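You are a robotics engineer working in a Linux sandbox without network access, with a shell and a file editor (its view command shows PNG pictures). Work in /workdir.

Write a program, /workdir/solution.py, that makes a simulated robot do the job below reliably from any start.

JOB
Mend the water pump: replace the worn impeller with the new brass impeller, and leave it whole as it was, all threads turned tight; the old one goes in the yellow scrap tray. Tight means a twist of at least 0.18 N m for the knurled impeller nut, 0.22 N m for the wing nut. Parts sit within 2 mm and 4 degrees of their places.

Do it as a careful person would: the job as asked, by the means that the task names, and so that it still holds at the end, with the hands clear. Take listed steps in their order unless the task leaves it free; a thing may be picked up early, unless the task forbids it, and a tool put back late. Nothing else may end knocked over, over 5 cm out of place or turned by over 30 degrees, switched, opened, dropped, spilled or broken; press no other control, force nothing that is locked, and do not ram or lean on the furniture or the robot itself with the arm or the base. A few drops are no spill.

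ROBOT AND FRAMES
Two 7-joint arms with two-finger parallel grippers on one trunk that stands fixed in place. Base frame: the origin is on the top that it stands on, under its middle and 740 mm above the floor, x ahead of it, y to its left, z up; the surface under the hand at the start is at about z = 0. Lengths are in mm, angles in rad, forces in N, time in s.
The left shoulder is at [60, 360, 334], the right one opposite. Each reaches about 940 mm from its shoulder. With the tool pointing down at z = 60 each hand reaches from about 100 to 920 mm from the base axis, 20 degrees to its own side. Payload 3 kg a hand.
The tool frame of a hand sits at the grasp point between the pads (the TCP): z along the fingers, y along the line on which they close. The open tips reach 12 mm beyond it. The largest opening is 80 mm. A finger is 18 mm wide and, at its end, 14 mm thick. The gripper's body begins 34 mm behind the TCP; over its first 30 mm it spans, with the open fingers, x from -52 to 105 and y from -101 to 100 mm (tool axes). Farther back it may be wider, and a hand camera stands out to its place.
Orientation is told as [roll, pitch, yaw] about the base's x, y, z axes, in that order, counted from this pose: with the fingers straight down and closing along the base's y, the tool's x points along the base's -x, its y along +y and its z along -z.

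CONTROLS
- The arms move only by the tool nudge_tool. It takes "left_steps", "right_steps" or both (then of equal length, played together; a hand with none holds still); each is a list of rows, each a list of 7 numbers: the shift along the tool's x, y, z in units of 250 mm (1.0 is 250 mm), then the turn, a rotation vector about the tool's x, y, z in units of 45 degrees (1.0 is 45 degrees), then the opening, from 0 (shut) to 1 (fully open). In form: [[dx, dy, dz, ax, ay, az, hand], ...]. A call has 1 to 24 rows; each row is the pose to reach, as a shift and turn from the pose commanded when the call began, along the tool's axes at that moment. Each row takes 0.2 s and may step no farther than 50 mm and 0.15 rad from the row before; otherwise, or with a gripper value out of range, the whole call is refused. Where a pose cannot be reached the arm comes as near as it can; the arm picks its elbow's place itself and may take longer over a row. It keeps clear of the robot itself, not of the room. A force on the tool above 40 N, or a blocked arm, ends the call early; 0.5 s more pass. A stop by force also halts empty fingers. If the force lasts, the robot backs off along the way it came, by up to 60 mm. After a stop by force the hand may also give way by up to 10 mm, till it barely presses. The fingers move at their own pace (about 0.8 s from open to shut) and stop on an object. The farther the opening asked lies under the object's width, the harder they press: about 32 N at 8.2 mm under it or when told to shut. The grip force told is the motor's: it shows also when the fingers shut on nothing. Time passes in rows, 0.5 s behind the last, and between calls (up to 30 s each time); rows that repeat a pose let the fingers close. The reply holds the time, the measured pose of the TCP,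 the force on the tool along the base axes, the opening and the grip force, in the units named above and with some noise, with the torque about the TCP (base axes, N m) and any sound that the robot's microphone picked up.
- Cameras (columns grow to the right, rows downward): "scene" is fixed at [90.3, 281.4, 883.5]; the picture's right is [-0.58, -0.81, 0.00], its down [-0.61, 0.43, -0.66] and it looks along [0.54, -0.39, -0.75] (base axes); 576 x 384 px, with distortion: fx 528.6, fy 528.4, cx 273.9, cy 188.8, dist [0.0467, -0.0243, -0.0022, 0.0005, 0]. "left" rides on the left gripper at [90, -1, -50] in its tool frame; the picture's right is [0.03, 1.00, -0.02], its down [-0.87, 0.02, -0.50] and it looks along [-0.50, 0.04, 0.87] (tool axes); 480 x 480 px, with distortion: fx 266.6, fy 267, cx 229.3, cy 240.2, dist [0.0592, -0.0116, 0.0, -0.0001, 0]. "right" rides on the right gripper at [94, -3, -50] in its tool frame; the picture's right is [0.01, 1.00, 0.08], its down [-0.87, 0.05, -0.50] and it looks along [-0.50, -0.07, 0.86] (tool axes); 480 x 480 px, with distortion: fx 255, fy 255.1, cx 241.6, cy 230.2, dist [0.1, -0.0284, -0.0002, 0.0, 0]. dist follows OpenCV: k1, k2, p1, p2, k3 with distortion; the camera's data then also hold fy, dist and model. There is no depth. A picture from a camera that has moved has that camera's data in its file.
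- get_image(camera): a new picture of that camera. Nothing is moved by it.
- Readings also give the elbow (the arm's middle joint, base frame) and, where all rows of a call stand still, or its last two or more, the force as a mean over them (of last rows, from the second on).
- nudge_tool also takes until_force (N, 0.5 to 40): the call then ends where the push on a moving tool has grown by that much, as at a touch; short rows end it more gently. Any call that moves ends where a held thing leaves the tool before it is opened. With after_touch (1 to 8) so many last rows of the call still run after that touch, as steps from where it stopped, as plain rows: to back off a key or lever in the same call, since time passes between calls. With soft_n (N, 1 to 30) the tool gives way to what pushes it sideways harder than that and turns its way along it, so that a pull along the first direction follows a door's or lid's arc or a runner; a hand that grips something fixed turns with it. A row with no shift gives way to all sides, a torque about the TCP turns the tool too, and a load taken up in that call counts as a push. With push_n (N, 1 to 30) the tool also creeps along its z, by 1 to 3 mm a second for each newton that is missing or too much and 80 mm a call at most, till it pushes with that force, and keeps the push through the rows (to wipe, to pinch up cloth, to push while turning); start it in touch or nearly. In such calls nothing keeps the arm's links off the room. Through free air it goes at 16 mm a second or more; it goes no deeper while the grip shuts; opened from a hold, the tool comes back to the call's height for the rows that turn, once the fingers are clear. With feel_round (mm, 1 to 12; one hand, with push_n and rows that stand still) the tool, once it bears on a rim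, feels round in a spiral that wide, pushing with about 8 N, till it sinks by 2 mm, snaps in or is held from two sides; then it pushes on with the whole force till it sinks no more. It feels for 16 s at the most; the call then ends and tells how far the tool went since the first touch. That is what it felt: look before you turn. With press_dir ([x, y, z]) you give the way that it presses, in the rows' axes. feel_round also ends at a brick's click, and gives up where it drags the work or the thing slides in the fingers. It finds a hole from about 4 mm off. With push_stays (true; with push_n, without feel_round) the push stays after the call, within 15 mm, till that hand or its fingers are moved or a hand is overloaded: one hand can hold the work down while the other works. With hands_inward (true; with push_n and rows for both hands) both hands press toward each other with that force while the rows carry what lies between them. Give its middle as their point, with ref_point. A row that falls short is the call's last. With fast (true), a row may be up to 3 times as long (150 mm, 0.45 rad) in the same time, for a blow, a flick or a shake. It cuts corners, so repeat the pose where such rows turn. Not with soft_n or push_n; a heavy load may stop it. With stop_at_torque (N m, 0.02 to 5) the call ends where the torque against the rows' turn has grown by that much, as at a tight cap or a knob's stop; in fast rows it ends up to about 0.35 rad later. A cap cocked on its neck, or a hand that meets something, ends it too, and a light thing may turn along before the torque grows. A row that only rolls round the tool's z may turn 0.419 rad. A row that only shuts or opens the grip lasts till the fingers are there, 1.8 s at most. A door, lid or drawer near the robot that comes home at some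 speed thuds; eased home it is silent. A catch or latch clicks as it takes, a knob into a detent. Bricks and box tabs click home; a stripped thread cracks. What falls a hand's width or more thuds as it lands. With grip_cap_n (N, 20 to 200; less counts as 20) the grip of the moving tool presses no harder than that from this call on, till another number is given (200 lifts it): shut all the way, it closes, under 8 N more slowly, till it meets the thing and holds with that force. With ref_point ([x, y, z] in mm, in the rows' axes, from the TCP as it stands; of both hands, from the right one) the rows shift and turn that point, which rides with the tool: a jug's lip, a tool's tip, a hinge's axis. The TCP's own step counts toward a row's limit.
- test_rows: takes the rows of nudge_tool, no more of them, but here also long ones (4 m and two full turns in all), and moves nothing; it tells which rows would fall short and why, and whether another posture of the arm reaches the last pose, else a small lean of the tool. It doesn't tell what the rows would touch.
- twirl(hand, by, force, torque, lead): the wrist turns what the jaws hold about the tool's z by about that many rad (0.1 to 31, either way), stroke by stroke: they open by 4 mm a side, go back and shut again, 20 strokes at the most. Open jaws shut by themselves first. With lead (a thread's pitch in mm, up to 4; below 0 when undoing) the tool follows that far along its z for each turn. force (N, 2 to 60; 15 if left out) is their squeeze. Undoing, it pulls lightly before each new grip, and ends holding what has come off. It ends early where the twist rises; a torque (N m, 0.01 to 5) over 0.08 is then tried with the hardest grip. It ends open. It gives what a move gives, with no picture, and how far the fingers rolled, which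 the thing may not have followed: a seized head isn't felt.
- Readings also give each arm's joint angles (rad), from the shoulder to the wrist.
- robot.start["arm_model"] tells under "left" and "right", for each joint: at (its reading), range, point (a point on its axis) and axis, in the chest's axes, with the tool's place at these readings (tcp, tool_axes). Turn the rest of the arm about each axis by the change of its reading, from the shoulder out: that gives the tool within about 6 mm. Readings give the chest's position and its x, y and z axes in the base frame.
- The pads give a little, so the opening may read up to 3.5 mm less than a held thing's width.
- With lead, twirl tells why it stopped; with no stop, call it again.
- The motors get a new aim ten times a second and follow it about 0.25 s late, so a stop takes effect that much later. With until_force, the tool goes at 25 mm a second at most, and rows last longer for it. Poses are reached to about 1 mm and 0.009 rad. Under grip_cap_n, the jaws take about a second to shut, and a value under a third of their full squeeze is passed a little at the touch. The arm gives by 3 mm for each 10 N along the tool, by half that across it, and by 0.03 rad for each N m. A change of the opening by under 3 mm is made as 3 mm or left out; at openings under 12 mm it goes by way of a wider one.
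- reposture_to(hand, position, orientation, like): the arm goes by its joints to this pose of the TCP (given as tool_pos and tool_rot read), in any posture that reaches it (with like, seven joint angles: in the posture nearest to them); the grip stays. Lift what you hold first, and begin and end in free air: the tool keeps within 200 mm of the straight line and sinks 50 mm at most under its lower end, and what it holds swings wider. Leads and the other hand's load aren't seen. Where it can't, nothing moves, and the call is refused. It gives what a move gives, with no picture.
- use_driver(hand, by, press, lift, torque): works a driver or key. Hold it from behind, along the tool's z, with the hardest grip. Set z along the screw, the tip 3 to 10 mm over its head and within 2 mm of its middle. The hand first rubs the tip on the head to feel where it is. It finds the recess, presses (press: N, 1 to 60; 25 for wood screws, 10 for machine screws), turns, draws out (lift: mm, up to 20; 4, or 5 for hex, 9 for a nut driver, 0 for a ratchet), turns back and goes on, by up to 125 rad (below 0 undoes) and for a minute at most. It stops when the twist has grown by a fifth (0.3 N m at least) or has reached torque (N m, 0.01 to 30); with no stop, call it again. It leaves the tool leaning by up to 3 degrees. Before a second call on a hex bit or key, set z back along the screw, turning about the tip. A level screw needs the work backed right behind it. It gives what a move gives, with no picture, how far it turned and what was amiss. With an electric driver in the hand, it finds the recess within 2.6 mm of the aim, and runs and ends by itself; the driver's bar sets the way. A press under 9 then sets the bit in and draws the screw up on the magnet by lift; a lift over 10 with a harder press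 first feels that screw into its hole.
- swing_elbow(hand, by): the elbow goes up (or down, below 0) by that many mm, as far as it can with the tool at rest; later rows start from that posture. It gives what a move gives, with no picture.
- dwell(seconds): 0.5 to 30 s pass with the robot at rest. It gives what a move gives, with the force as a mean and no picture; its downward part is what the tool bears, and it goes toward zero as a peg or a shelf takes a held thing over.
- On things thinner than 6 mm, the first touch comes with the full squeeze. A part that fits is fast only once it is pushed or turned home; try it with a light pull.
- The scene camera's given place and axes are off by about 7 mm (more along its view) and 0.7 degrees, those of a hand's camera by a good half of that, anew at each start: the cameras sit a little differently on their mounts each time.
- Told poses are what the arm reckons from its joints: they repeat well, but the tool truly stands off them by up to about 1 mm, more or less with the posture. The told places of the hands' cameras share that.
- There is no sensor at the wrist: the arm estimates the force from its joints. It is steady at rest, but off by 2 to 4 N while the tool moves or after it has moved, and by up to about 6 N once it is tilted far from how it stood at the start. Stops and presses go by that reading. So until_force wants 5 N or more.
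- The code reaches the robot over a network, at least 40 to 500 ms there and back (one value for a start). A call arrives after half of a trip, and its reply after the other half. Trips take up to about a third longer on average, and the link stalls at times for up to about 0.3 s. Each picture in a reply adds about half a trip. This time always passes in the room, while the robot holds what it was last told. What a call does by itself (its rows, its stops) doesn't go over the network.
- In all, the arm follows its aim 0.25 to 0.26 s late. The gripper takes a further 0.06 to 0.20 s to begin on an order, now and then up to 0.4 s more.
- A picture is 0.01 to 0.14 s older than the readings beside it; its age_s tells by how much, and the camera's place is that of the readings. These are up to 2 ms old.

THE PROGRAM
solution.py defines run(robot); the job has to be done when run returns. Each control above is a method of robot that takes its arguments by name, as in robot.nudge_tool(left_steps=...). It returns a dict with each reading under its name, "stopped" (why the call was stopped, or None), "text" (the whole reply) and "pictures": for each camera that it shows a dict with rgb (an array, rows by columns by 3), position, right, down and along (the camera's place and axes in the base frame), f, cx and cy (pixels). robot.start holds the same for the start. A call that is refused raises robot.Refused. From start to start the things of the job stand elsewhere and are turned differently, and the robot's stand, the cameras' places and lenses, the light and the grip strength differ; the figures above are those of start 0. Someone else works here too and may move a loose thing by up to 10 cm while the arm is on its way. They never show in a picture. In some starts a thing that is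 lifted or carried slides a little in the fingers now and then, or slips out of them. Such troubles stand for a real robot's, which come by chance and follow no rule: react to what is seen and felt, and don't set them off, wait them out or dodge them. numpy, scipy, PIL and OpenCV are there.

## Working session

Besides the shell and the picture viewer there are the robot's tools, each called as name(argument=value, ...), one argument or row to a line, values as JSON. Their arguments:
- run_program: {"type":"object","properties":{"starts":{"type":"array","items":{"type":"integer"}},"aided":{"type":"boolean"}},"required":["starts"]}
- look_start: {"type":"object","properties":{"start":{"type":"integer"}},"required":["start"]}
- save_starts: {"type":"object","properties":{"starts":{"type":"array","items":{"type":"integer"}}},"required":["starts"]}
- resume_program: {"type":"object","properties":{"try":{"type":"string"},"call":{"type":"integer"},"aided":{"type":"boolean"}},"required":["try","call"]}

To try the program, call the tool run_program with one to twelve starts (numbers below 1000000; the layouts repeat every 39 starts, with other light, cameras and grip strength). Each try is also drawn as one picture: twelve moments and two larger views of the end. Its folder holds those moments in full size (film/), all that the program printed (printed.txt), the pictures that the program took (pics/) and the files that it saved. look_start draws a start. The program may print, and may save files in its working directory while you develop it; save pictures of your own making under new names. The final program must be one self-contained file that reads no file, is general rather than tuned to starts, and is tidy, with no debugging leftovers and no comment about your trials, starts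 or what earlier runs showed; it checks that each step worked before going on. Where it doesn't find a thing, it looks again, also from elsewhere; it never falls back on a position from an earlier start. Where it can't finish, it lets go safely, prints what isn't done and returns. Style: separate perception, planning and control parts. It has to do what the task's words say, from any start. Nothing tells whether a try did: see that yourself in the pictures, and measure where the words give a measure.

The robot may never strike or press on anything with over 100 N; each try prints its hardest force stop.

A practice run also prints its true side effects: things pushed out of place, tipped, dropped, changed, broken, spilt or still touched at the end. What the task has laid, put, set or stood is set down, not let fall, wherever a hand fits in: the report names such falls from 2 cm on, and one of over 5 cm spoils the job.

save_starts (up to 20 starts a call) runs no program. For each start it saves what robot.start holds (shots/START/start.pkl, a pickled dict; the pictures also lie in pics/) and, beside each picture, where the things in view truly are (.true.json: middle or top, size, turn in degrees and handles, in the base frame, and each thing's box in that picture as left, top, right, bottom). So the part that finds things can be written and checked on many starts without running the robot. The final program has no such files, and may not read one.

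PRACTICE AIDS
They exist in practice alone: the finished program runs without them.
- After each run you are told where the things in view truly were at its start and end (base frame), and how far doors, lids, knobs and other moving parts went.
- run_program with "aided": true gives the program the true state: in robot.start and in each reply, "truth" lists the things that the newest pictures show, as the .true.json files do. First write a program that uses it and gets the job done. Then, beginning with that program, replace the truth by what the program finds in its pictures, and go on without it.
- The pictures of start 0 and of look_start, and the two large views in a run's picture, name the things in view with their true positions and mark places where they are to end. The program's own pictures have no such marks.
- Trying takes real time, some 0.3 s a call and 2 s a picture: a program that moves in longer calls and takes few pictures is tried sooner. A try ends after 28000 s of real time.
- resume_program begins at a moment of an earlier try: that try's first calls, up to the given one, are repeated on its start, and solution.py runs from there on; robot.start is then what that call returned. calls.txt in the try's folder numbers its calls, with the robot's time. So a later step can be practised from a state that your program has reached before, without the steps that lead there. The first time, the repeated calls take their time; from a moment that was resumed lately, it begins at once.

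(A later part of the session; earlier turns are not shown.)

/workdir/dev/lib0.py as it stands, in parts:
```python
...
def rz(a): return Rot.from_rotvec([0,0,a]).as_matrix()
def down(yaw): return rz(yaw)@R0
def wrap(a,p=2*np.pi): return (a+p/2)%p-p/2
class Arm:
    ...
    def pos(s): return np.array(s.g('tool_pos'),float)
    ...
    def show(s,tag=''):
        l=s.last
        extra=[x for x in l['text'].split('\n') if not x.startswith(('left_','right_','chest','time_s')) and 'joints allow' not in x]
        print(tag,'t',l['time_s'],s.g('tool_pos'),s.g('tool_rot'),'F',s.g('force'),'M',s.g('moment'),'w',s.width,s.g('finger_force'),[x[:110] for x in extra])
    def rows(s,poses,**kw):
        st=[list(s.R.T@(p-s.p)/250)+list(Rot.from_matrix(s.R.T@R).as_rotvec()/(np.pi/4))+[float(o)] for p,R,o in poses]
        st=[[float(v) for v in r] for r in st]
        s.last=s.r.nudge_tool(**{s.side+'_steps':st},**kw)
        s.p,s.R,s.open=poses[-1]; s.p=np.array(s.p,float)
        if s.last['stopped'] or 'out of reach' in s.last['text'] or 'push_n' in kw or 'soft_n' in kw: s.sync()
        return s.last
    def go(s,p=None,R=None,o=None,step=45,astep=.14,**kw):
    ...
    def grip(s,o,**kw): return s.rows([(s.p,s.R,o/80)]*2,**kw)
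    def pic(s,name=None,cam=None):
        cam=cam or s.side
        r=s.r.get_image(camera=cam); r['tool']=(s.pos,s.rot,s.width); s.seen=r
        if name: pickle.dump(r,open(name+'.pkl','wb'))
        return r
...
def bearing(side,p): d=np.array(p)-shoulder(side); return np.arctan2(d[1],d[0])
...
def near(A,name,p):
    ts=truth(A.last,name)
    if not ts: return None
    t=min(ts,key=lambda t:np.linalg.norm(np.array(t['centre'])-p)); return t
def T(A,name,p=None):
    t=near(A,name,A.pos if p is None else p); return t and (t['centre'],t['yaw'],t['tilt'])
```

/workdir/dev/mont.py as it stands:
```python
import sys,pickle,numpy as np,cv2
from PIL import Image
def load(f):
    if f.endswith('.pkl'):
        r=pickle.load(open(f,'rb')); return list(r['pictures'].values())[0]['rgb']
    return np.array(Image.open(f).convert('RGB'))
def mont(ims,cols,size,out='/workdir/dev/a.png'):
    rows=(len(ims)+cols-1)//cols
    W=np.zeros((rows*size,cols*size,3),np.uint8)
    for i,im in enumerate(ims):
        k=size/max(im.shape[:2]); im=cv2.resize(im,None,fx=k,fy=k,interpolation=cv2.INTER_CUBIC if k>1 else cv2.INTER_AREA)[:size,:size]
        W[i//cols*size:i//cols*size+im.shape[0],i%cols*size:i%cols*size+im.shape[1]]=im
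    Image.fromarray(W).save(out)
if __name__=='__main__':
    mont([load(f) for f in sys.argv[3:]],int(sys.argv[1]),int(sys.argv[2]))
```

View /workdir/dev/a.png

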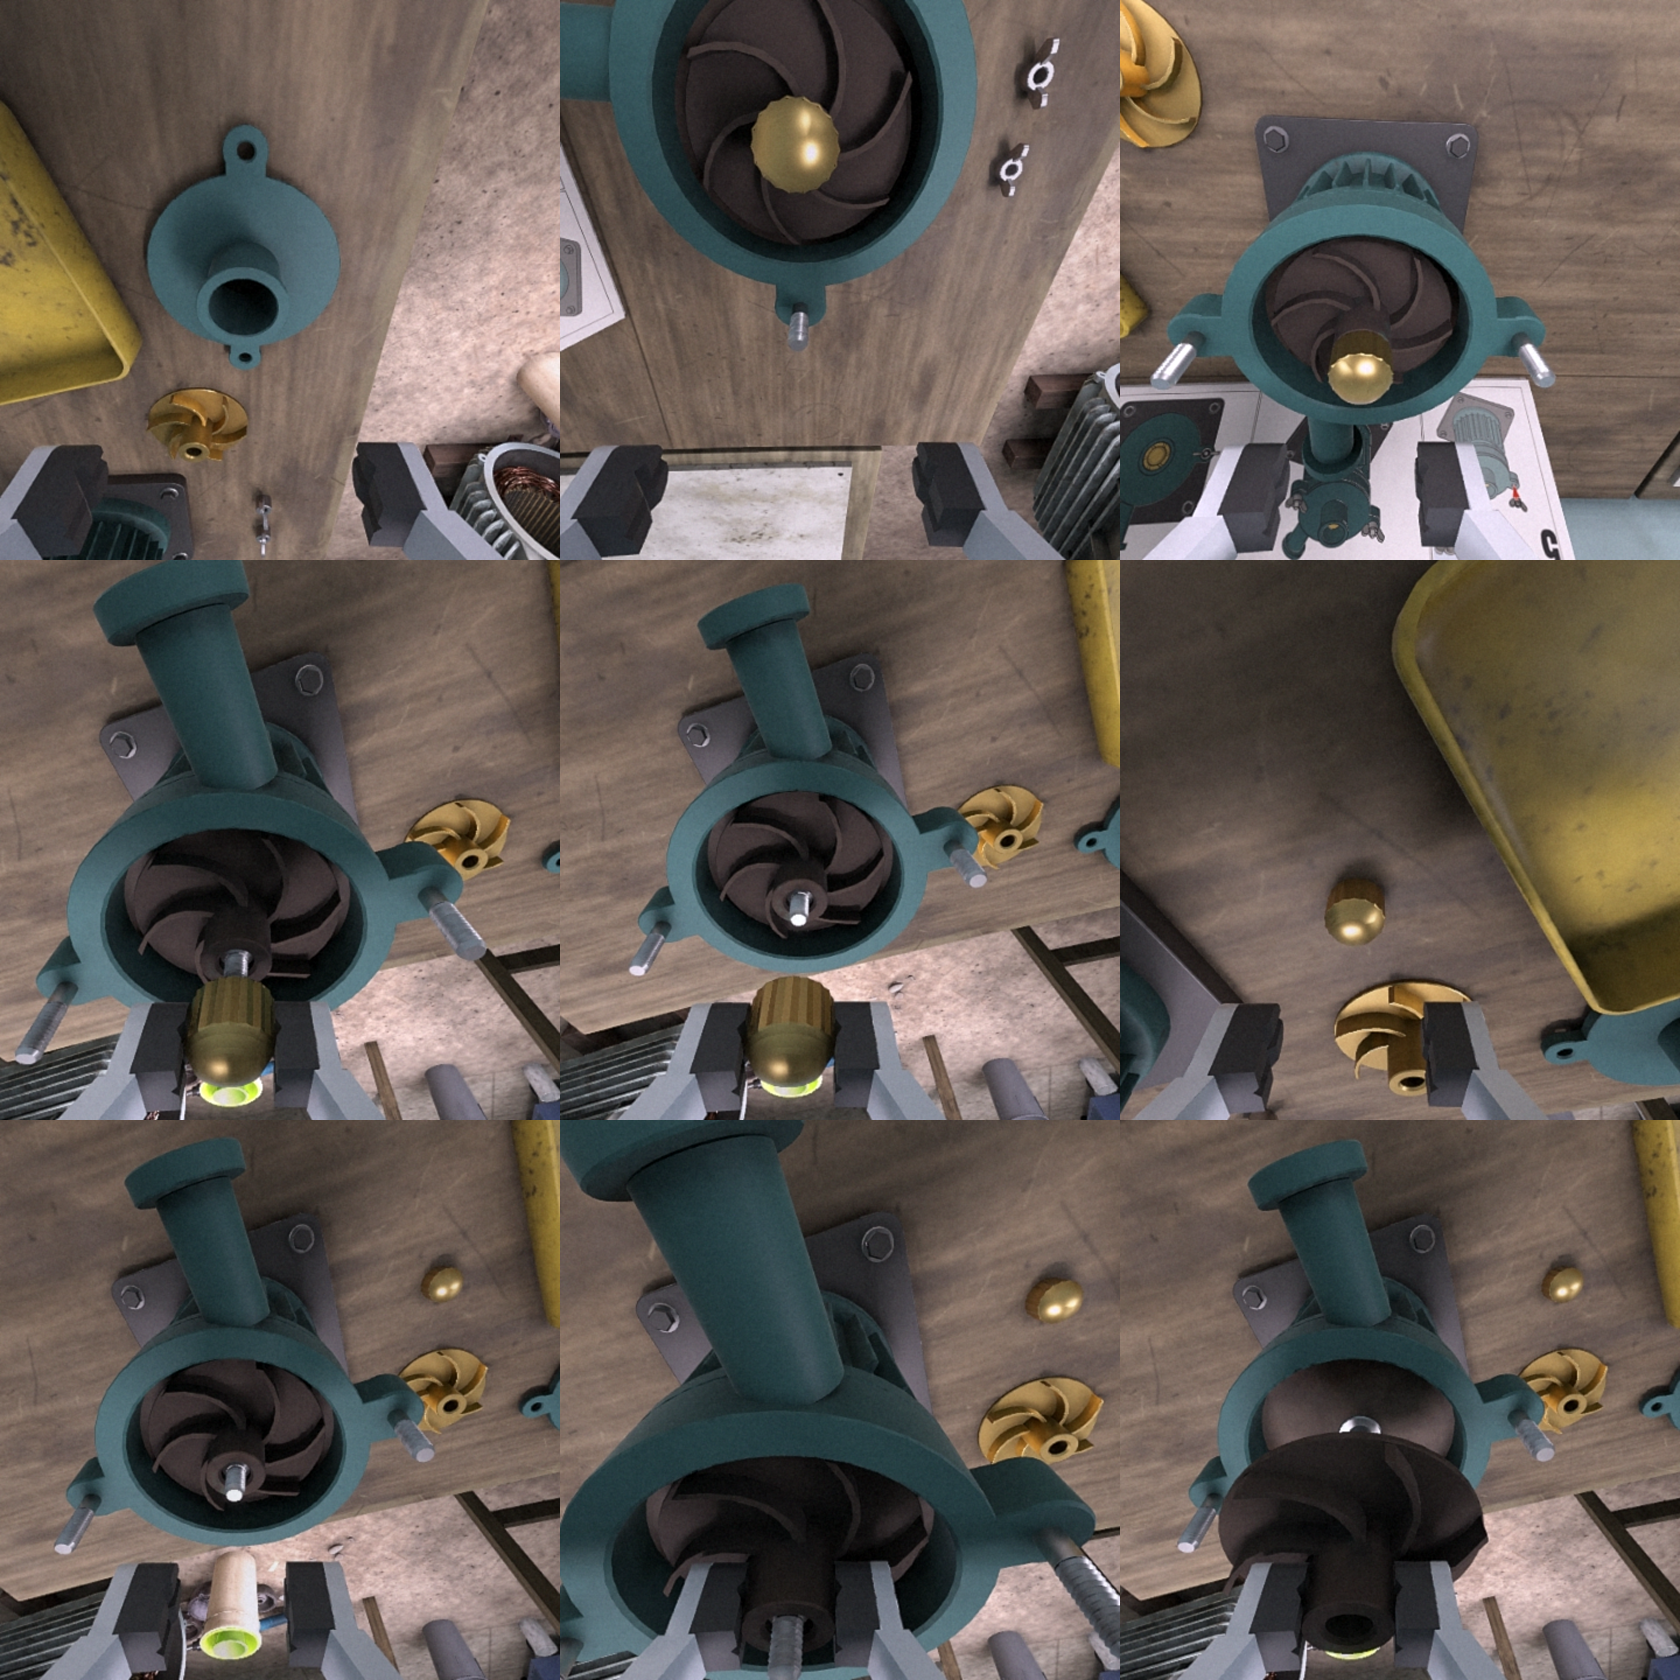

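```bash
cd /workdir; tail -2 runs/010_start0/calls.txt; cat dev/lib0.py - > solution.py <<'E'
def run(robot):
    A=Arm(robot,'left'); A.open=0; s=1; z0=0
    P=np.array([705,-4.7,0]); py=np.radians(10); u=np.array([np.cos(py),np.sin(py),0]); v=np.array([-u[1],u[0],0])
    A.go(P+[0,0,220],down(-1.4)); A.go([431,-86,220]); A.go([431,-86,50]); A.pic('g0'); A.go([431,-86,20],until_force=8); A.show('tray'); A.grip(35); A.go([431,-86,90]); A.pic('g1')
    I=np.array([545,60.4,0]); A.go(I+[0,0,90]); A.pic('g2'); A.go(I+[0,0,26],until_force=6); A.grip(0); A.show('new'); A.go(I+[0,0,220]); A.pic('g3'); A.go(P+[0,0,220])
    for off in [(1,0),(0,2),(-3,0)]:
        A.go(P+[off[0],off[1],192]); A.go(P+[off[0],off[1],140],until_force=8); A.show(str(off)); print(T(A,'new brass impeller'))
        if off[0]==-3: A.rows([(A.p,A.R,0)]*3,push_n=10,feel_round=4); A.show('feel'); print(T(A,'new brass impeller'))
        else: A.go([A.p[0],A.p[1],192])
    A.grip(34); A.go(P+[0,0,200]); A.pic('g4')
    q=np.array([557.3,-32.1,0]); A.go(q+[0,0,200],down(1.403)); A.go(q+[0,0,40]); A.go(q+[0,0,14.5],until_force=6); A.grip(0); A.show('nut'); A.go(q+[0,0,200]); A.go(P+[0,0,200],down(.9))
    for off in [(1,0),(0,1),(0,-1.5),(-2.5,0)]:
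        A.go(P+[off[0],off[1],186]); A.go(P+[off[0],off[1],173],until_force=6); A.show(str(off)); print(T(A,'knurled impeller nut'))
        if off[0]==-2.5: A.rows([(A.p,A.R,0)]*3,push_n=10,feel_round=4); A.show('feel'); print(T(A,'knurled impeller nut'))
        else: A.go([A.p[0],A.p[1],186])
    z=A.pos[2]; A.go(P+[0,0,z],down(.9))
    for k in range(14):
        R=[(P+[0,0,z-.75*i/11],down(.9-.41*i),0) for i in range(1,12)]; z-=.75
        A.rows(R,stop_at_torque=.25); A.show('turn'); print(T(A,'knurled impeller nut'))
        if A.last['stopped']: break
        R=[(P+[0,0,z],down(.9-.41*i),31/80) for i in range(11,-1,-1)]+[(P+[0,0,z],down(.9),31/80),(P+[0,0,z],down(.9),0)]
        A.rows(R)
    for k in range(3):
        A.go(R=rz(-.15)@A.R,astep=.03); A.show('more'); A.grip(31); A.show('open'); print(T(A,'knurled impeller nut')); A.grip(0)
    A.grip(34); A.go(P+[0,0,230]); A.pic('g5')
    q=np.array([396.3,72.6,0]); A.go(q+[0,0,230],down(py),o=65); A.go(q+[0,0,70]); A.go(q+[0,0,40],until_force=8); A.grip(0); A.show('cover'); A.go(q+[0,0,230]); A.go(P+[0,0,230]); A.pic('g6')
    for off in [(1,0),(0,2),(-3,0)]:
        A.go(P+[off[0],off[1],212]); A.go(P+[off[0],off[1],170],until_force=10); A.show(str(off)); print(T(A,'pump inlet cover'))
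        if off[0]==-3: A.rows([(A.p,A.R,0)]*3,push_n=10,feel_round=4); A.show('feel'); print(T(A,'pump inlet cover'))
        else: A.go([A.p[0],A.p[1],212])
    A.grip(65); A.go(P+[0,0,230]); A.pic('g7')
E
```

```text
111 468.6 s nudge_tool
112 468.9 s get_image
```

resume_program(
  try="runs/010_start0",
  call=111,
  aided=true,
)

```text
start 0: the program ran to its end; ended at 687 s after 97 calls; force stops 4, the hardest at 182 N; side effects: none; picture: runs/011_start0/film.png
truly, at the start (base frame, mm): new brass impeller middle [545.0, 60.0, 13.0], turned 98.0 degrees; pump inlet cover middle [705.0, -5.0, 158.0], turned -170.0 degrees; knurled impeller nut middle [705.0, -5.0, 158.0], turned -170.0 degrees; wing nut middle [770.0, 6.0, 154.0], turned -170.0 degrees; wing nut middle [639.0, -17.0, 154.0], turned -170.0 degrees; pan top [431.0, -86.0, 4.0], turned -154.0 degrees; leaflet middle [700.0, -284.0, 142.0], turned -169.0 degrees; yellow scrap tray middle [431.0, -86.0, 15.0], turned -154.0 degrees
truly, at the end (base frame, mm): new brass impeller middle [705.0, -6.0, 135.0], turned 86.0 degrees; pump inlet cover middle [353.0, 106.0, 23.0], turned -169.0 degrees; knurled impeller nut middle [705.0, -5.0, 158.0], turned 63.0 degrees; wing nut middle [652.0, 137.0, 9.0], turned 20.0 degrees; wing nut middle [707.0, 148.0, 9.0], turned 11.0 degrees; worn impeller middle [431.0, -86.0, 17.0], turned 26.0 degrees; pan top [431.0, -86.0, 4.0], turned -154.0 degrees; leaflet middle [700.0, -284.0, 142.0], turned -169.0 degrees; yellow scrap tray middle [431.0, -86.0, 15.0], turned -154.0 degrees
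 0.07, -0.11] w 21.4 32.1 ['stops so far: 4, the hardest at 182 N', 'stopped in row 8 (left hand): the torque grew by the amount asked; the commanded pose is now the measured one']
([705.0, -5.0, 158.0], 63.0, 0)
more t 627.0 [705.2, -5.1, 163.7] [0.0, 0.005, -1.758] F [0.4, -1.1, -0.7] M [0.13, -0.08, 0.18] w 21.8 32.1 ['stops so far: 4, the hardest at 182 N']
open t 628.3 [705.2, -5.1, 163.6] [0.0, 0.005, -1.768] F [-0.3, -0.2, -0.5] M [0.15, -0.02, -0.1] w 30.9 0.0 ['stops so far: 4, the hardest at 182 N']
([705.0, -5.0, 158.0], 63.0, 0)
more t 631.5 [704.9, -5.0, 163.9] [0.0, 0.007, -1.906] F [-1.0, 1.8, -0.2] M [-0.1, -0.17, 0.15] w 22.5 31.7 ['stops so far: 4, the hardest at 182 N']
open t 633.4 [704.9, -5.0, 163.8] [0.0, 0.005, -1.918] F [0.8, 1.3, -1.4] M [0.0, 0.05, -0.05] w 31.5 0.1 ['stops so far: 4, the hardest at 182 N']
([705.0, -5.0, 158.0], 63.0, 0)
more t 636.7 [704.8, -5.1, 163.9] [0.0, 0.007, -2.063] F [-0.6, 0.1, -1.3] M [0.12, -0.02, 0.05] w 22.7 32.0 ['stops so far: 4, the hardest at 182 N']
open t 638.1 [704.8, -5.1, 163.8] [0.0, 0.007, -2.065] F [0.0, -0.3, -2.3] M [0.11, -0.04, -0.12] w 30.7 0.1 ['stops so far: 4, the hardest at 182 N']
([705.0, -5.0, 158.0], 63.0, 0)
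cover t 652.4 [395.9, 72.1, 40.8] [0.0, 0.0, 0.176] F [-1.9, 0.0, -1.4] M [0.08, -0.22, 0.0] w 0.0 22.5 ['stops so far: 4, the hardest at 182 N']
(1, 0) t 660.8 [705.5, -4.5, 179.8] [0.0, 0.0, 0.176] F [-1.0, 0.2, -1.0] M [0.05, -0.09, -0.02] w 0.0 21.6 ['stops so far: 4, the hardest at 182 N', 'stopped in row 1 (left hand): the force on the tool changed by as much as was asked; the commanded pose now li']
([353.0, 106.0, 23.0], -169.0, 0)
(0, 2) t 665.2 [705.7, -2.1, 179.8] [0.0, 0.0, 0.176] F [0.3, -0.5, -0.2] M [0.15, 0.07, -0.1] w 0.0 22.6 ['stops so far: 4, the hardest at 182 N', 'stopped in row 1 (left hand): the force on the tool changed by as much as was asked; the commanded pose now li']
([353.0, 106.0, 23.0], -169.0, 0)
(-3, 0) t 669.7 [701.9, -4.9, 179.6] [0.0, 0.0, 0.178] F [-1.4, 0.4, 1.8] M [0.03, -0.2, -0.15] w 0.0 22.5 ['stops so far: 4, the hardest at 182 N', 'stopped in row 1 (left hand): the force on the tool changed by as much as was asked; the commanded pose now li']
([353.0, 106.0, 23.0], -169.0, 0)
feel t 683.5 [692.9, -7.9, 179.3] [-0.004, -0.005, 0.166] F [-0.3, -0.6, 4.4] M [0.2, -0.02, -0.05] w 0.0 22.7 ['the left tool went since the first touch: [-8.9, -3.1, -0.4]', 'stops so far: 4, the hardest at 182 N']
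([353.0, 106.0, 23.0], -169.0, 0)
```

```bash
cd /workdir; d=$(ls -d runs/* | tail -1); cut -c1-210 $d/printed.txt | head -42
```

```text
tray t 480.8 [431.4, -86.5, 28.5] [-0.003, -0.002, -1.397] F [-1.2, -1.7, -2.5] M [0.24, -0.26, -0.11] w 22.7 32.1 ['stopped in row 1 (left hand): the force on the tool changed by as much as was asked; the comm
new t 490.7 [545.1, 60.5, 26.4] [0.0, -0.002, -1.398] F [1.0, 0.8, 0.0] M [-0.11, 0.16, 0.08] w 23.1 31.7 []
(1, 0) t 498.3 [705.4, -5.3, 149.4] [-0.002, -0.002, -1.398] F [-1.1, 1.1, -0.9] M [-0.07, -0.13, -0.07] w 23.1 32.1 ['stopped in row 2 (left hand): the force on the tool changed by as much as was asked; the co
([705.0, -5.0, 135.0], 94.0, 0)
(0, 2) t 503.3 [705.3, -4.6, 149.5] [-0.002, -0.002, -1.4] F [-1.2, -2.8, -1.3] M [0.15, -0.17, 0.04] w 23.1 32.1 ['stopped in row 2 (left hand): the force on the tool changed by as much as was asked; the comma
([705.0, -5.0, 135.0], 93.0, 0)
(-3, 0) t 507.4 [703.1, -3.5, 171.9] [0.004, 0.0, -1.396] F [1.7, 0.1, -4.0] M [0.03, -0.04, -0.22] w 23.1 31.9 ['stopped in row 2 (left hand): the force on the tool changed by as much as was asked; the command
([703.0, -4.0, 158.0], 91.0, 4)
feel t 511.8 [704.8, -4.0, 149.1] [-0.002, -0.004, -1.396] F [0.5, 1.2, -1.6] M [0.04, 0.1, -0.07] w 22.7 31.5 ['the left tool went since the first touch: [1.5, -0.9, -22.1]', 'stopped in row 3 (left hand): it 
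([705.0, -5.0, 135.0], 86.0, 0)
nut t 525.7 [557.3, -32.1, 14.5] [0.0, -0.007, 1.402] F [1.0, 0.3, -0.2] M [-0.02, 0.09, -0.01] w 22.7 31.7 ['stops so far: 1, the hardest at 182 N']
(1, 0) t 530.5 [568.6, -31.9, 50.1] [0.023, -0.04, 1.286] F [-1.4, -0.2, -0.9] M [0.05, -0.09, -0.12] w 22.7 31.4 ['stops so far: 4, the hardest at 182 N', 'stopped in row 1 (left hand): the force on the tool c
([568.0, -32.0, 45.0], -11.0, 2)
(0, 1) t 534.9 [705.0, -2.3, 173.8] [0.023, -0.038, 1.286] F [0.0, -0.9, -0.8] M [0.19, -0.01, 0.03] w 22.7 31.7 ['stops so far: 4, the hardest at 182 N']
([704.0, -3.0, 168.0], -11.0, 2)
(0, -1.5) t 538.2 [704.8, -5.2, 173.0] [0.025, -0.038, 1.286] F [-1.3, -0.8, -0.9] M [0.21, -0.26, -0.09] w 22.7 32.6 ['stops so far: 4, the hardest at 182 N']
([704.0, -6.0, 168.0], -11.0, 2)
(-2.5, 0) t 541.6 [703.3, -3.7, 173.8] [0.023, -0.038, 1.286] F [0.1, -0.3, 0.9] M [0.06, 0.05, -0.02] w 22.7 32.0 ['stops so far: 4, the hardest at 182 N']
([703.0, -4.0, 168.0], -11.0, 2)
feel t 547.6 [705.5, -3.7, 171.4] [0.019, -0.037, 1.302] F [-0.4, 0.5, 0.5] M [-0.05, -0.14, 0.0] w 21.2 31.9 ['the left tool went since the first touch: [2.3, 0.1, -2.2]', 'stops so far: 4, the hardest at 182 
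([705.0, -5.0, 166.0], 8.0, 0)
turn t 552.4 [703.6, -4.1, 170.3] [0.0, -0.002, 2.665] F [-5.5, 2.5, 0.5] M [0.15, 0.11, -0.19] w 21.2 32.0 ['stops so far: 4, the hardest at 182 N']
([705.0, -5.0, 165.0], 86.0, 0)
turn t 561.7 [705.0, -4.9, 169.4] [-0.004, 0.0, 2.675] F [-0.3, -0.2, 0.8] M [0.04, -0.1, -0.14] w 22.3 32.4 ['stops so far: 4, the hardest at 182 N']
([705.0, -5.0, 164.0], -174.0, 0)
turn t 569.7 [704.8, -4.5, 168.4] [0.0, -0.001, 2.67] F [-4.3, 3.9, -0.2] M [-0.13, 0.04, -0.09] w 22.7 31.8 ['stops so far: 4, the hardest at 182 N']
([705.0, -5.0, 163.0], -73.0, 0)
turn t 578.7 [705.1, -4.9, 168.1] [-0.001, 0.002, 2.674] F [0.1, -0.7, -2.1] M [0.09, -0.1, -0.14] w 21.2 31.8 ['stops so far: 4, the hardest at 182 N']
([705.0, -5.0, 162.0], 40.0, 0)
turn t 586.0 [704.8, -4.7, 167.1] [0.0, -0.001, 2.674] F [0.4, -1.0, -1.0] M [0.13, 0.01, -0.15] w 22.3 32.5 ['stops so far: 4, the hardest at 182 N']
([705.0, -5.0, 161.0], 141.0, 0)
turn t 593.8 [704.9, -5.0, 166.0] [-0.002, 0.0, 2.669] F [1.7, 0.2, -0.8] M [0.08, 0.07, -0.16] w 22.7 31.9 ['stops so far: 4, the hardest at 182 N']
([705.0, -5.0, 161.0], -118.0, 0)
turn t 602.7 [705.3, -4.8, 165.9] [0.0, 0.0, 2.67] F [-1.1, -0.3, -0.3] M [0.03, -0.09, -0.16] w 21.2 32.5 ['stops so far: 4, the hardest at 182 N']
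([705.0, -5.0, 160.0], -6.0, 0)
turn t 610.5 [704.7, -4.9, 165.1] [-0.001, 0.002, 2.672] F [0.2, -0.5, -1.3] M [0.06, 0.03, -0.19] w 21.8 31.7 ['stops so far: 4, the hardest at 182 N']
([705.0, -5.0, 159.0], 94.0, 0)
turn t 618.5 [704.8, -4.6, 163.7] [-0.004, 0.004, 2.67] F [-0.5, 0.4, -1.2] M [0.0, -0.04, -0.03] w 22.7 32.0 ['stops so far: 4, the hardest at 182 N']
([705.0, -5.0, 158.0], -165.0, 0)
turn t 625.2 [705.2, -5.6, 163.7] [0.002, 0.006, -1.618] F [0.9, 0.2, -1.6] M [0.07, 0.07, -0.11] w 21.4 32.1 ['stops so far: 4, the hardest at 182 N', 'stopped in row 8 (left hand): the torque grew by the amou
([705.0, -5.0, 158.0], 63.0, 0)
more t 627.0 [705.2, -5.1, 163.7] [0.0, 0.005, -1.758] F [0.4, -1.1, -0.7] M [0.13, -0.08, 0.18] w 21.8 32.1 ['stops so far: 4, the hardest at 182 N']
```

```bash
cd /workdir/runs/011_start0; ls film; sed -n 130,150p calls.txt | tr '\n' ';'
```

```text
00_214s.png
01_226s.png
02_239s.png
03_374s.png
04_446s.png
05_473s.png
06_499s.png
07_526s.png
08_557s.png
09_623s.png
10_657s.png
11_687s.png
130 499.4 s nudge_tool;131 500.4 s nudge_tool;132 503.3 s nudge_tool;133 504.4 s nudge_tool;134 505.4 s nudge_tool;135 507.4 s nudge_tool;136 511.8 s nudge_tool;137 513.1 s nudge_tool;138 514.3 s nudge_tool;139 514.6 s get_image;140 519.7 s nudge_tool;141 521.4 s nudge_tool;142 524.1 s nudge_tool;143 525.7 s nudge_tool;144 526.9 s nudge_tool;145 528.0 s nudge_tool;146 529.2 s nudge_tool;147 530.5 s nudge_tool;148 532.1 s nudge_tool;149 533.6 s nudge_tool;150 534.9 s nudge_tool;
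```

View /workdir/runs/011_start0/film.png

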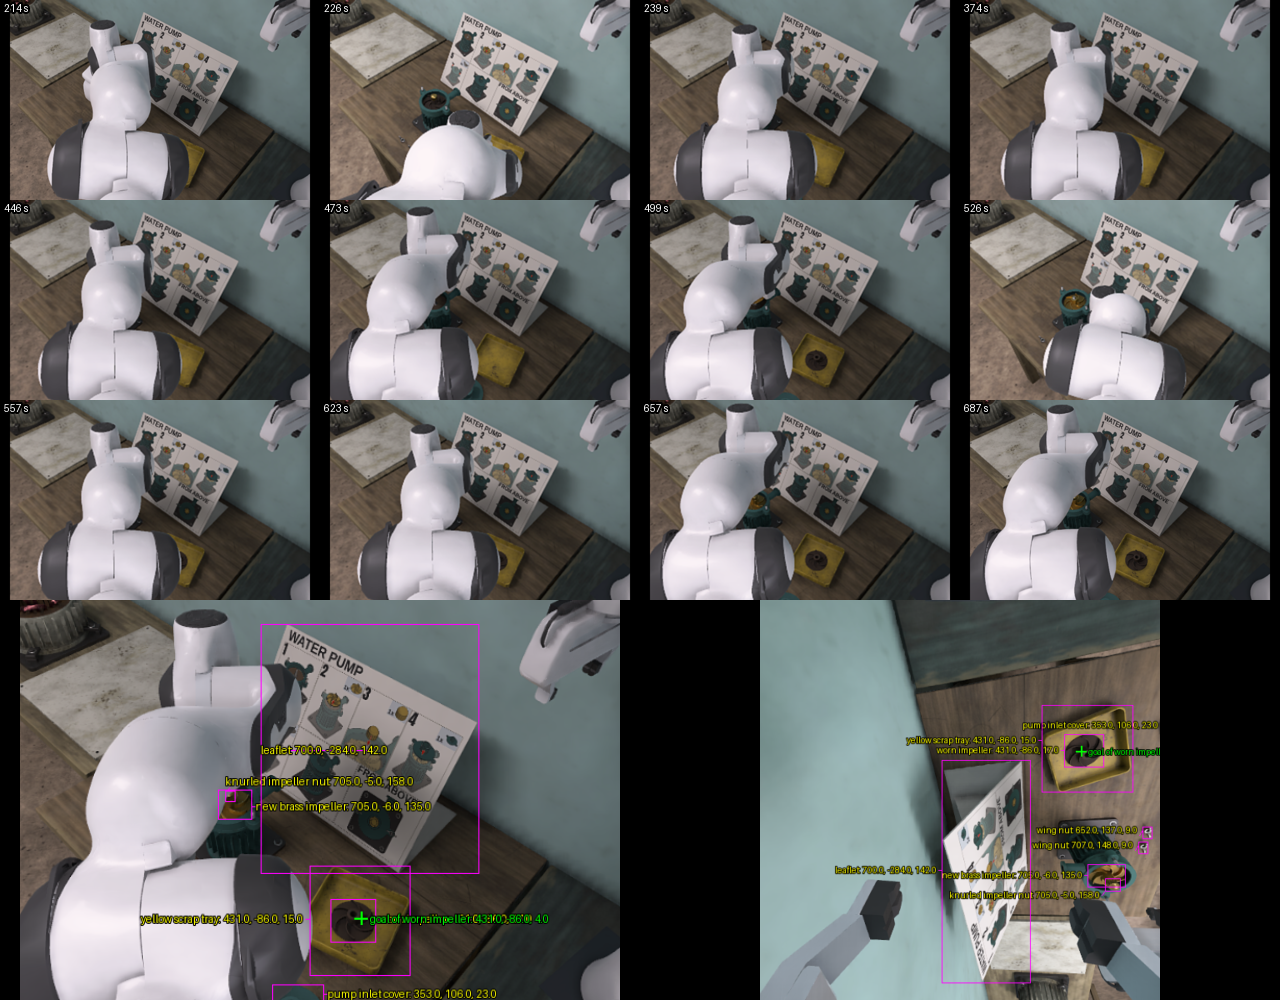

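```bash
cd /workdir; sed -i 's/\[x\[:110\] for x in extra\]/[x[:70] for x in extra]/' dev/lib0.py; cat dev/lib0.py - > solution.py <<'E'
def run(robot):
    A=Arm(robot,'left'); A.open=0
    p=np.array([639.2,-16.5,0]); A.p=np.array([639.3,-16.8,164+4+8.4+4+25]); A.R=down(-1.396)
    q=np.array([450,60,0.])
    A.go(q+[0,0,205]); A.go(q+[0,0,30]); A.go(q+[0,0,18],until_force=6); A.show('down'); q[:2]=A.pos[:2]; A.grip(46); A.go(q+[0,0,60]); print(T(A,'wing nut')); A.pic('h0')
    A.go(q+[2.5,0,60],down(.175),o=24); A.pic('h1'); A.go(q+[2.5,0,14.5],until_force=6); A.show(); A.pic('h2'); A.grip(0); A.show('hub'); print(T(A,'wing nut')); A.pic('h3')
    A.grip(24); A.go(q+[0,0,14.5]); A.grip(0); A.show('hub'); print(T(A,'wing nut'))
    A.go(q+[0,0,205]); A.go(p+[0,0,205],down(-.6)); A.go(p+[0,0,182]); A.show(); print(T(A,'wing nut')); A.pic('h4')
    for off in [(0,0),(1,0),(0,1),(-1.5,0),(0,-1.5),(2,0),(0,2.5)]:
        A.go(p+[off[0],off[1],182]); 
        A.go(p+[off[0],off[1],171],until_force=10); A.show(str(off)); print(T(A,'wing nut'))
        A.go([A.p[0],A.p[1],182])
    A.go(p+[2.5,1,182]); A.go(p+[2.5,1,171],until_force=6); A.rows([(A.p,A.R,0)]*3,push_n=8,feel_round=4); A.show('feel'); print(T(A,'wing nut'))
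    A.go(A.p+[0,0,3]); A.show('pull'); print(T(A,'wing nut'))
    A.go(A.p+[0,0,-3]); A.grip(22); A.go(p+[0,0,230]); print(T(A,'wing nut'))
    I=np.array([545,60.4,0]); A.go(I+[3,0,230],down(0),o=36); A.go(I+[3,0,50],step=20); A.go(I+[3,0,26],until_force=6); A.pic('h5'); A.grip(0); A.show('new'); print(T(A,'new brass impeller')); A.pic('h6')
    A.grip(36); A.go(I+[0,0,230]); A.go([450,60,250],down(0)); A.grip(30)
    B=Arm(robot,'right'); B.go([450,-230,330],Rot.from_rotvec([.75,0,0]).as_matrix()@down(1.57)); B.show(); B.pic('h7'); A.show(); A.go(R=down(-1.57)); A.show(); B.pic('h8')
E
```

```text
(no output)
```

resume_program(
  try="runs/006_start0",
  call=44,
  aided=true,
)

```text
start 0: the program ran to its end; ended at 210 s after 61 calls; force stops 0; side effects: none; picture: runs/012_start0/film.png
truly, at the start (base frame, mm): new brass impeller middle [545.0, 60.0, 13.0], turned 98.0 degrees; pump inlet cover middle [705.0, -5.0, 158.0], turned -170.0 degrees; knurled impeller nut middle [705.0, -5.0, 158.0], turned -170.0 degrees; wing nut middle [770.0, 6.0, 154.0], turned -170.0 degrees; wing nut middle [639.0, -17.0, 154.0], turned -170.0 degrees; pan top [431.0, -86.0, 4.0], turned -154.0 degrees; leaflet middle [700.0, -284.0, 142.0], turned -169.0 degrees; yellow scrap tray middle [431.0, -86.0, 15.0], turned -154.0 degrees
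truly, at the end (base frame, mm): new brass impeller middle [545.0, 60.0, 13.0], turned 98.0 degrees; pump inlet cover middle [705.0, -5.0, 158.0], turned -170.0 degrees; wing nut middle [770.0, 6.0, 154.0], turned -170.0 degrees; wing nut middle [639.0, -17.0, 162.0], turned 142.0 degrees; pan top [431.0, -86.0, 4.0], turned -154.0 degrees; yellow scrap tray middle [431.0, -86.0, 15.0], turned -154.0 degrees; leaflet middle [700.0, -284.0, 142.0], turned -169.0 degrees
 144.0, 0)
(0, 0) t 155.3 [639.8, -15.9, 171.2] [-0.002, -0.002, -0.595] F [0.7, 1.4, 0.3] M [-0.18, -0.01, -0.07] w 15.1 32.0 []
([639.0, -16.0, 166.0], 144.0, 0)
(1, 0) t 158.6 [640.5, -15.8, 176.3] [0.0, -0.002, -0.595] F [-1.0, -0.6, 1.4] M [0.15, -0.05, 0.06] w 15.1 31.8 ['stopped in row 1 (left hand): the force on the tool changed by as much']
([640.0, -16.0, 171.0], 144.0, 0)
(0, 1) t 161.8 [639.2, -15.7, 171.2] [-0.002, -0.002, -0.595] F [-0.9, -1.7, 0.2] M [0.23, -0.22, 0.06] w 15.1 32.0 []
([639.0, -16.0, 166.0], 144.0, 1)
(-1.5, 0) t 165.1 [638.5, -16.5, 171.6] [0.0, -0.005, -0.595] F [3.3, -0.6, 1.4] M [0.02, -0.2, 0.05] w 15.1 32.1 []
([638.0, -17.0, 167.0], 144.0, 2)
(0, -1.5) t 168.6 [639.5, -18.0, 176.3] [0.0, -0.002, -0.595] F [-0.4, 0.8, -0.5] M [0.0, -0.15, 0.02] w 15.1 32.2 ['stopped in row 1 (left hand): the force on the tool changed by as much']
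([639.0, -18.0, 171.0], 144.0, 0)
(2, 0) t 172.1 [640.2, -16.4, 175.1] [-0.002, -0.002, -0.595] F [-1.1, 1.4, 0.1] M [-0.13, -0.07, 0.02] w 15.1 31.9 ['stopped in row 1 (left hand): the force on the tool changed by as much']
([640.0, -17.0, 171.0], 144.0, 3)
(0, 2.5) t 175.4 [639.7, -14.3, 176.7] [0.0, -0.002, -0.595] F [-1.3, -0.7, 0.1] M [0.07, -0.14, 0.0] w 15.1 32.5 ['stopped in row 1 (left hand): the force on the tool changed by as much']
([639.0, -14.0, 172.0], 144.0, 1)
feel t 183.3 [639.0, -16.2, 166.8] [0.0, -0.003, -0.595] F [1.3, 1.0, -1.6] M [-0.03, 0.07, 0.05] w 14.9 31.8 ['the left tool went since the first touch: [-3.1, -0.3, -9.7]', 'stopped in row 3 (left hand): it sank and bears again, or is held from']
([639.0, -17.0, 162.0], 142.0, 0)
pull t 184.3 [639.0, -16.3, 169.2] [0.0, -0.003, -0.595] F [1.3, 0.5, -2.9] M [0.09, 0.1, -0.1] w 14.9 31.6 []
([639.0, -17.0, 165.0], 142.0, 0)
([639.0, -17.0, 162.0], 142.0, 0)
new t 196.1 [547.8, 60.0, 25.6] [0.001, -0.002, 0.0] F [0.9, 1.2, -1.3] M [-0.13, 0.09, 0.03] w 23.1 31.7 []
([545.0, 60.0, 13.0], 98.0, 0)
 t 206.2 [445.7, -235.6, 336.8] [0.037, -0.716, 1.475] F [-0.8, 0.6, 1.1] M [0.09, 0.0, 0.15] w 80.0 0.0 ['the right forearm leant on something, up to 38 N', 'stops so far: 1', 'stopped in row 13 (right hand): the arm was blocked; the commanded pos']
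 t 202.6 [450.0, 60.7, 249.2] [0.001, -0.002, 0.0] F [-0.7, -0.4, -1.1] M [0.14, -0.17, -0.08] w 30.0 0.1 []
 t 209.7 [450.0, 60.6, 249.2] [0.003, 0.002, -1.572] F [1.4, 1.5, 0.2] M [-0.12, 0.1, -0.06] w 30.0 0.1 ['the right forearm leant on something, up to 21 N', 'stops so far: 1']
```

```bash
cd /workdir; d=$(ls -d runs/* | tail -1); cut -c1-210 $d/printed.txt | head -14; cd $d;  python3 ../../dev/mont.py 3 560 h?.pkl
```

```text
down t 132.9 [449.4, 59.3, 23.2] [-0.002, -0.001, -1.398] F [-0.4, -0.7, 0.1] M [0.16, -0.03, -0.02] w 36.1 32.3 ['stopped in row 1 (left hand): the force on the tool changed by as much']
([450.0, 60.0, 9.0], -172.0, 0)
 t 141.8 [452.5, 59.7, 14.3] [0.002, 0.002, 0.173] F [1.2, 1.1, -1.9] M [-0.07, 0.13, 0.02] w 24.1 0.1 []
hub t 143.6 [452.5, 59.8, 14.5] [0.002, 0.0, 0.173] F [1.2, 0.9, -1.9] M [-0.06, 0.12, 0.03] w 15.1 31.8 []
([450.0, 59.0, 9.0], -172.0, 0)
hub t 147.9 [450.4, 60.3, 14.5] [0.002, 0.0, 0.173] F [1.6, 0.1, -2.8] M [0.14, 0.11, 0.01] w 15.1 32.3 []
([450.0, 60.0, 9.0], -172.0, 0)
 t 152.7 [639.9, -15.5, 182.3] [0.0, -0.003, -0.595] F [-1.5, -0.1, 0.6] M [0.06, -0.13, 0.04] w 15.1 32.4 []
([639.0, -16.0, 177.0], 144.0, 0)
(0, 0) t 155.3 [639.8, -15.9, 171.2] [-0.002, -0.002, -0.595] F [0.7, 1.4, 0.3] M [-0.18, -0.01, -0.07] w 15.1 32.0 []
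([639.0, -16.0, 166.0], 144.0, 0)
(1, 0) t 158.6 [640.5, -15.8, 176.3] [0.0, -0.002, -0.595] F [-1.0, -0.6, 1.4] M [0.15, -0.05, 0.06] w 15.1 31.8 ['stopped in row 1 (left hand): the force on the tool changed by as much']
([640.0, -16.0, 171.0], 144.0, 0)
(0, 1) t 161.8 [639.2, -15.7, 171.2] [-0.002, -0.002, -0.595] F [-0.9, -1.7, 0.2] M [0.23, -0.22, 0.06] w 15.1 32.0 []
```

View /workdir/dev/a.png

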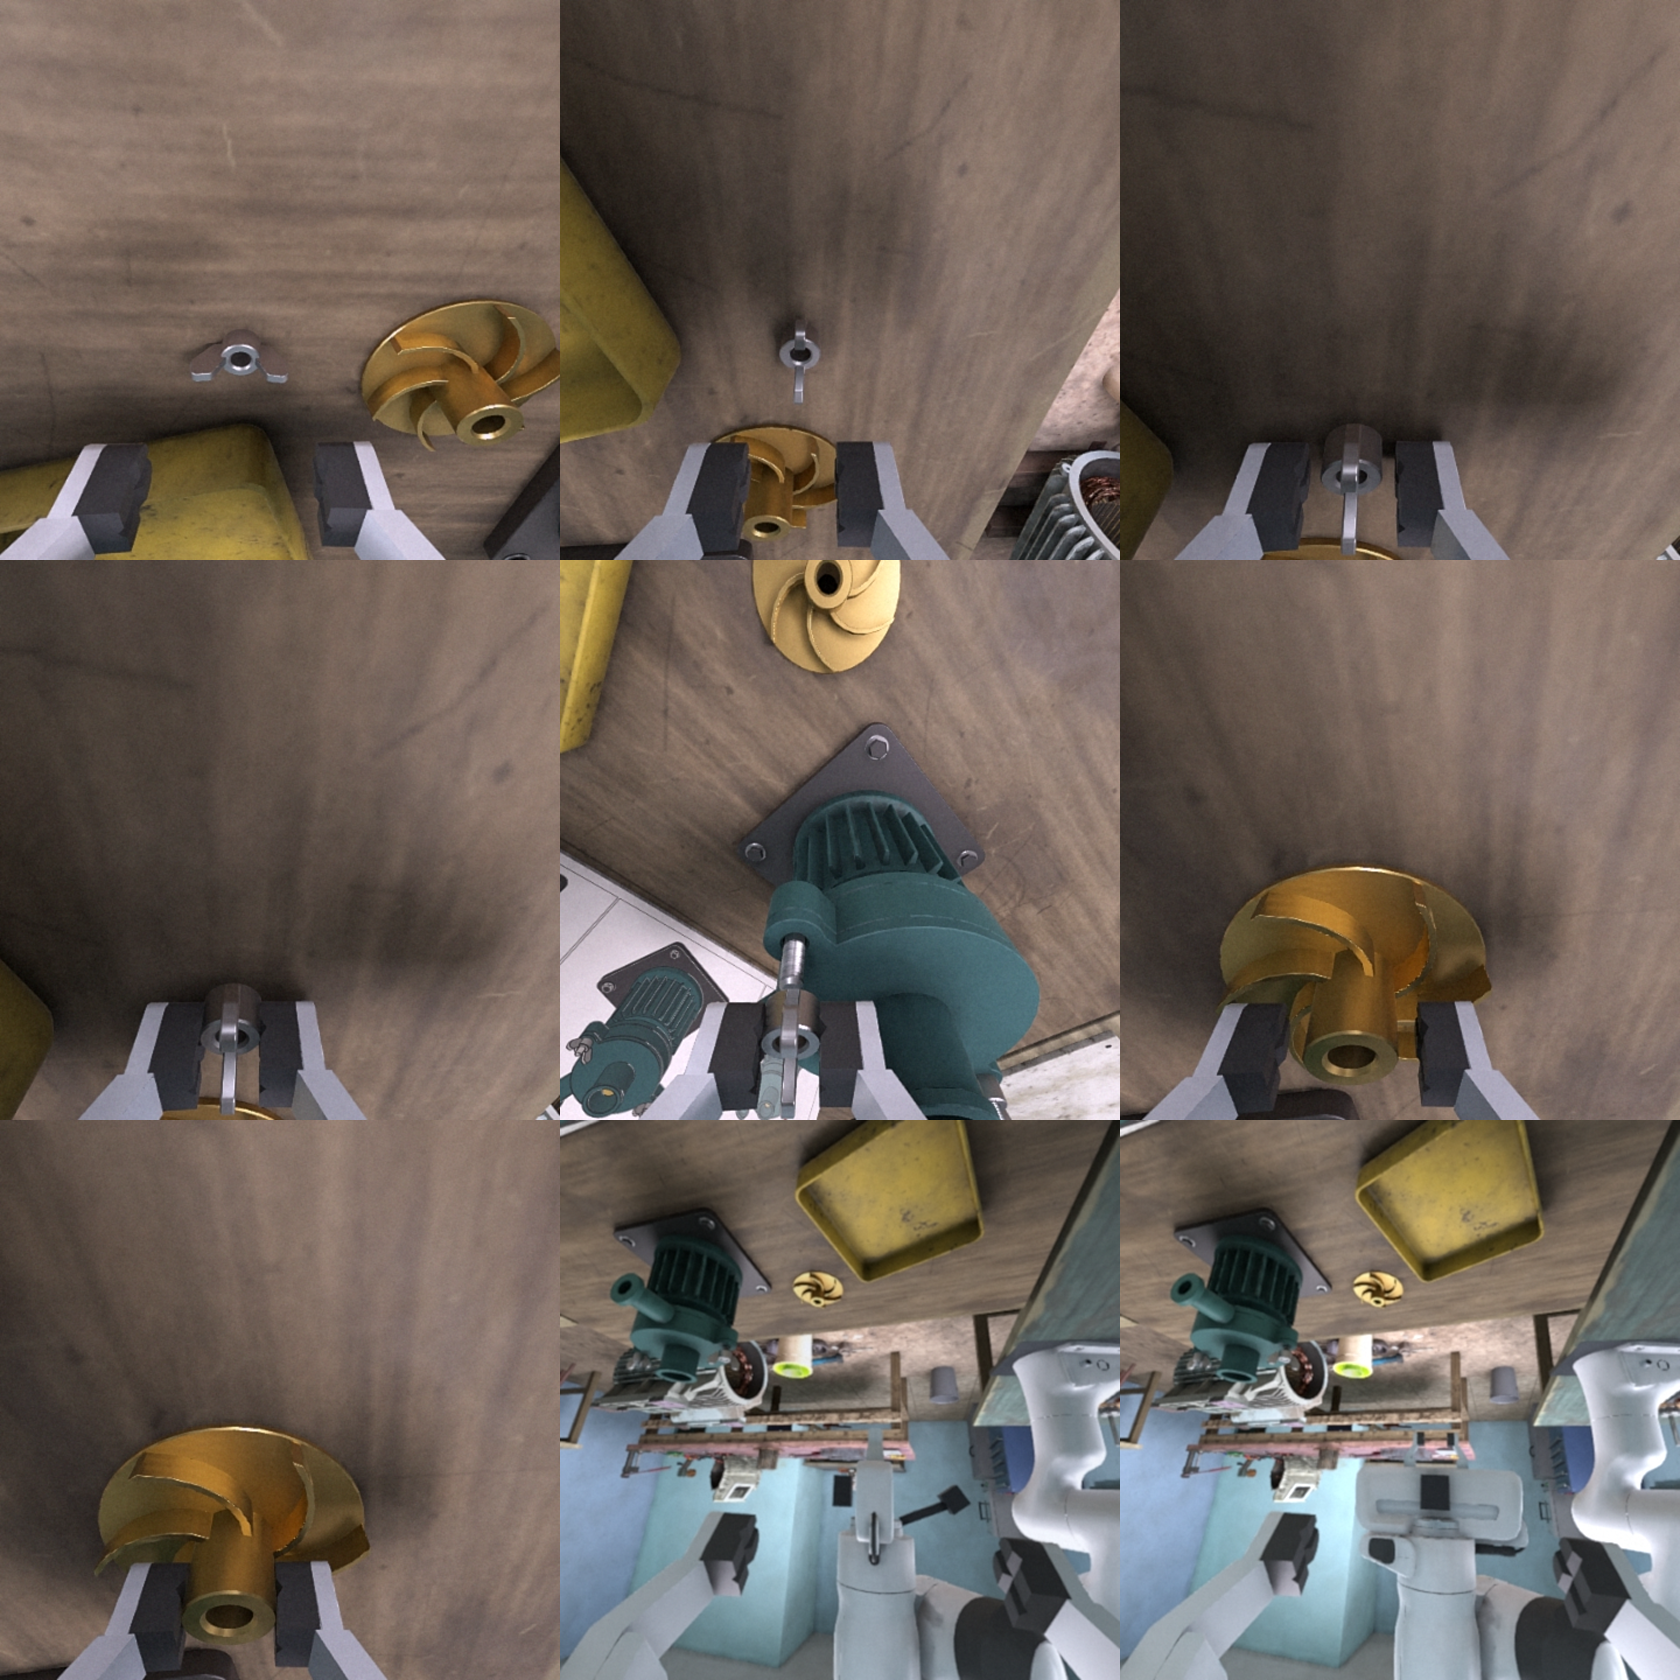

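```bash
cd /workdir; grep -n "18[4-8]\.[0-9] s" runs/012_start0/calls.txt; cat dev/lib0.py - > solution.py <<'E'
def run(robot):
    A=Arm(robot,'left'); s=1
    p=np.array([639.2,-16.5,164]); D=down; mid=bearing('left',p)-.785
    print(T(A,'wing nut'))
    y=mid+wrap(np.radians(142)-mid,np.pi); g=.25
    A.go(p+[0,0,40],D(y),o=20); z=13; A.go(p+[0,0,z],until_force=6)
    lo=mid-1.8; hi=lo+np.pi+.4
    for k in range(18):
        n=int(np.ceil((y-lo)/.41))
        R=[(p+[0,0,z],D(y+(lo-y)*i/n),g) for i in range(1,n+1)]
        A.rows(R,stop_at_torque=.3); A.show(str(k)); print(T(A,'wing nut'))
        if A.last['stopped']: break
        R=[(p+[0,0,z+10],D(lo+.14),g)]
        R+=[(p+[0,0,z+10],D(lo+.14+(hi-lo-.14)*i/9),g) for i in range(1,10)]
        z=near(A,'wing nut',p)['foot_top_z'][1]-164+5
        R+=[(p+[0,0,z],D(hi),g)]
        y=hi
        A.rows(R,until_force=12)
    for k in range(16):
        A.go(R=rz(-.02)@A.R); A.show('more'); print(T(A,'wing nut'))
E
```

```text
88:88 184.3 s nudge_tool
89:89 185.2 s nudge_tool
90:90 186.6 s nudge_tool
91:91 187.8 s nudge_tool
```

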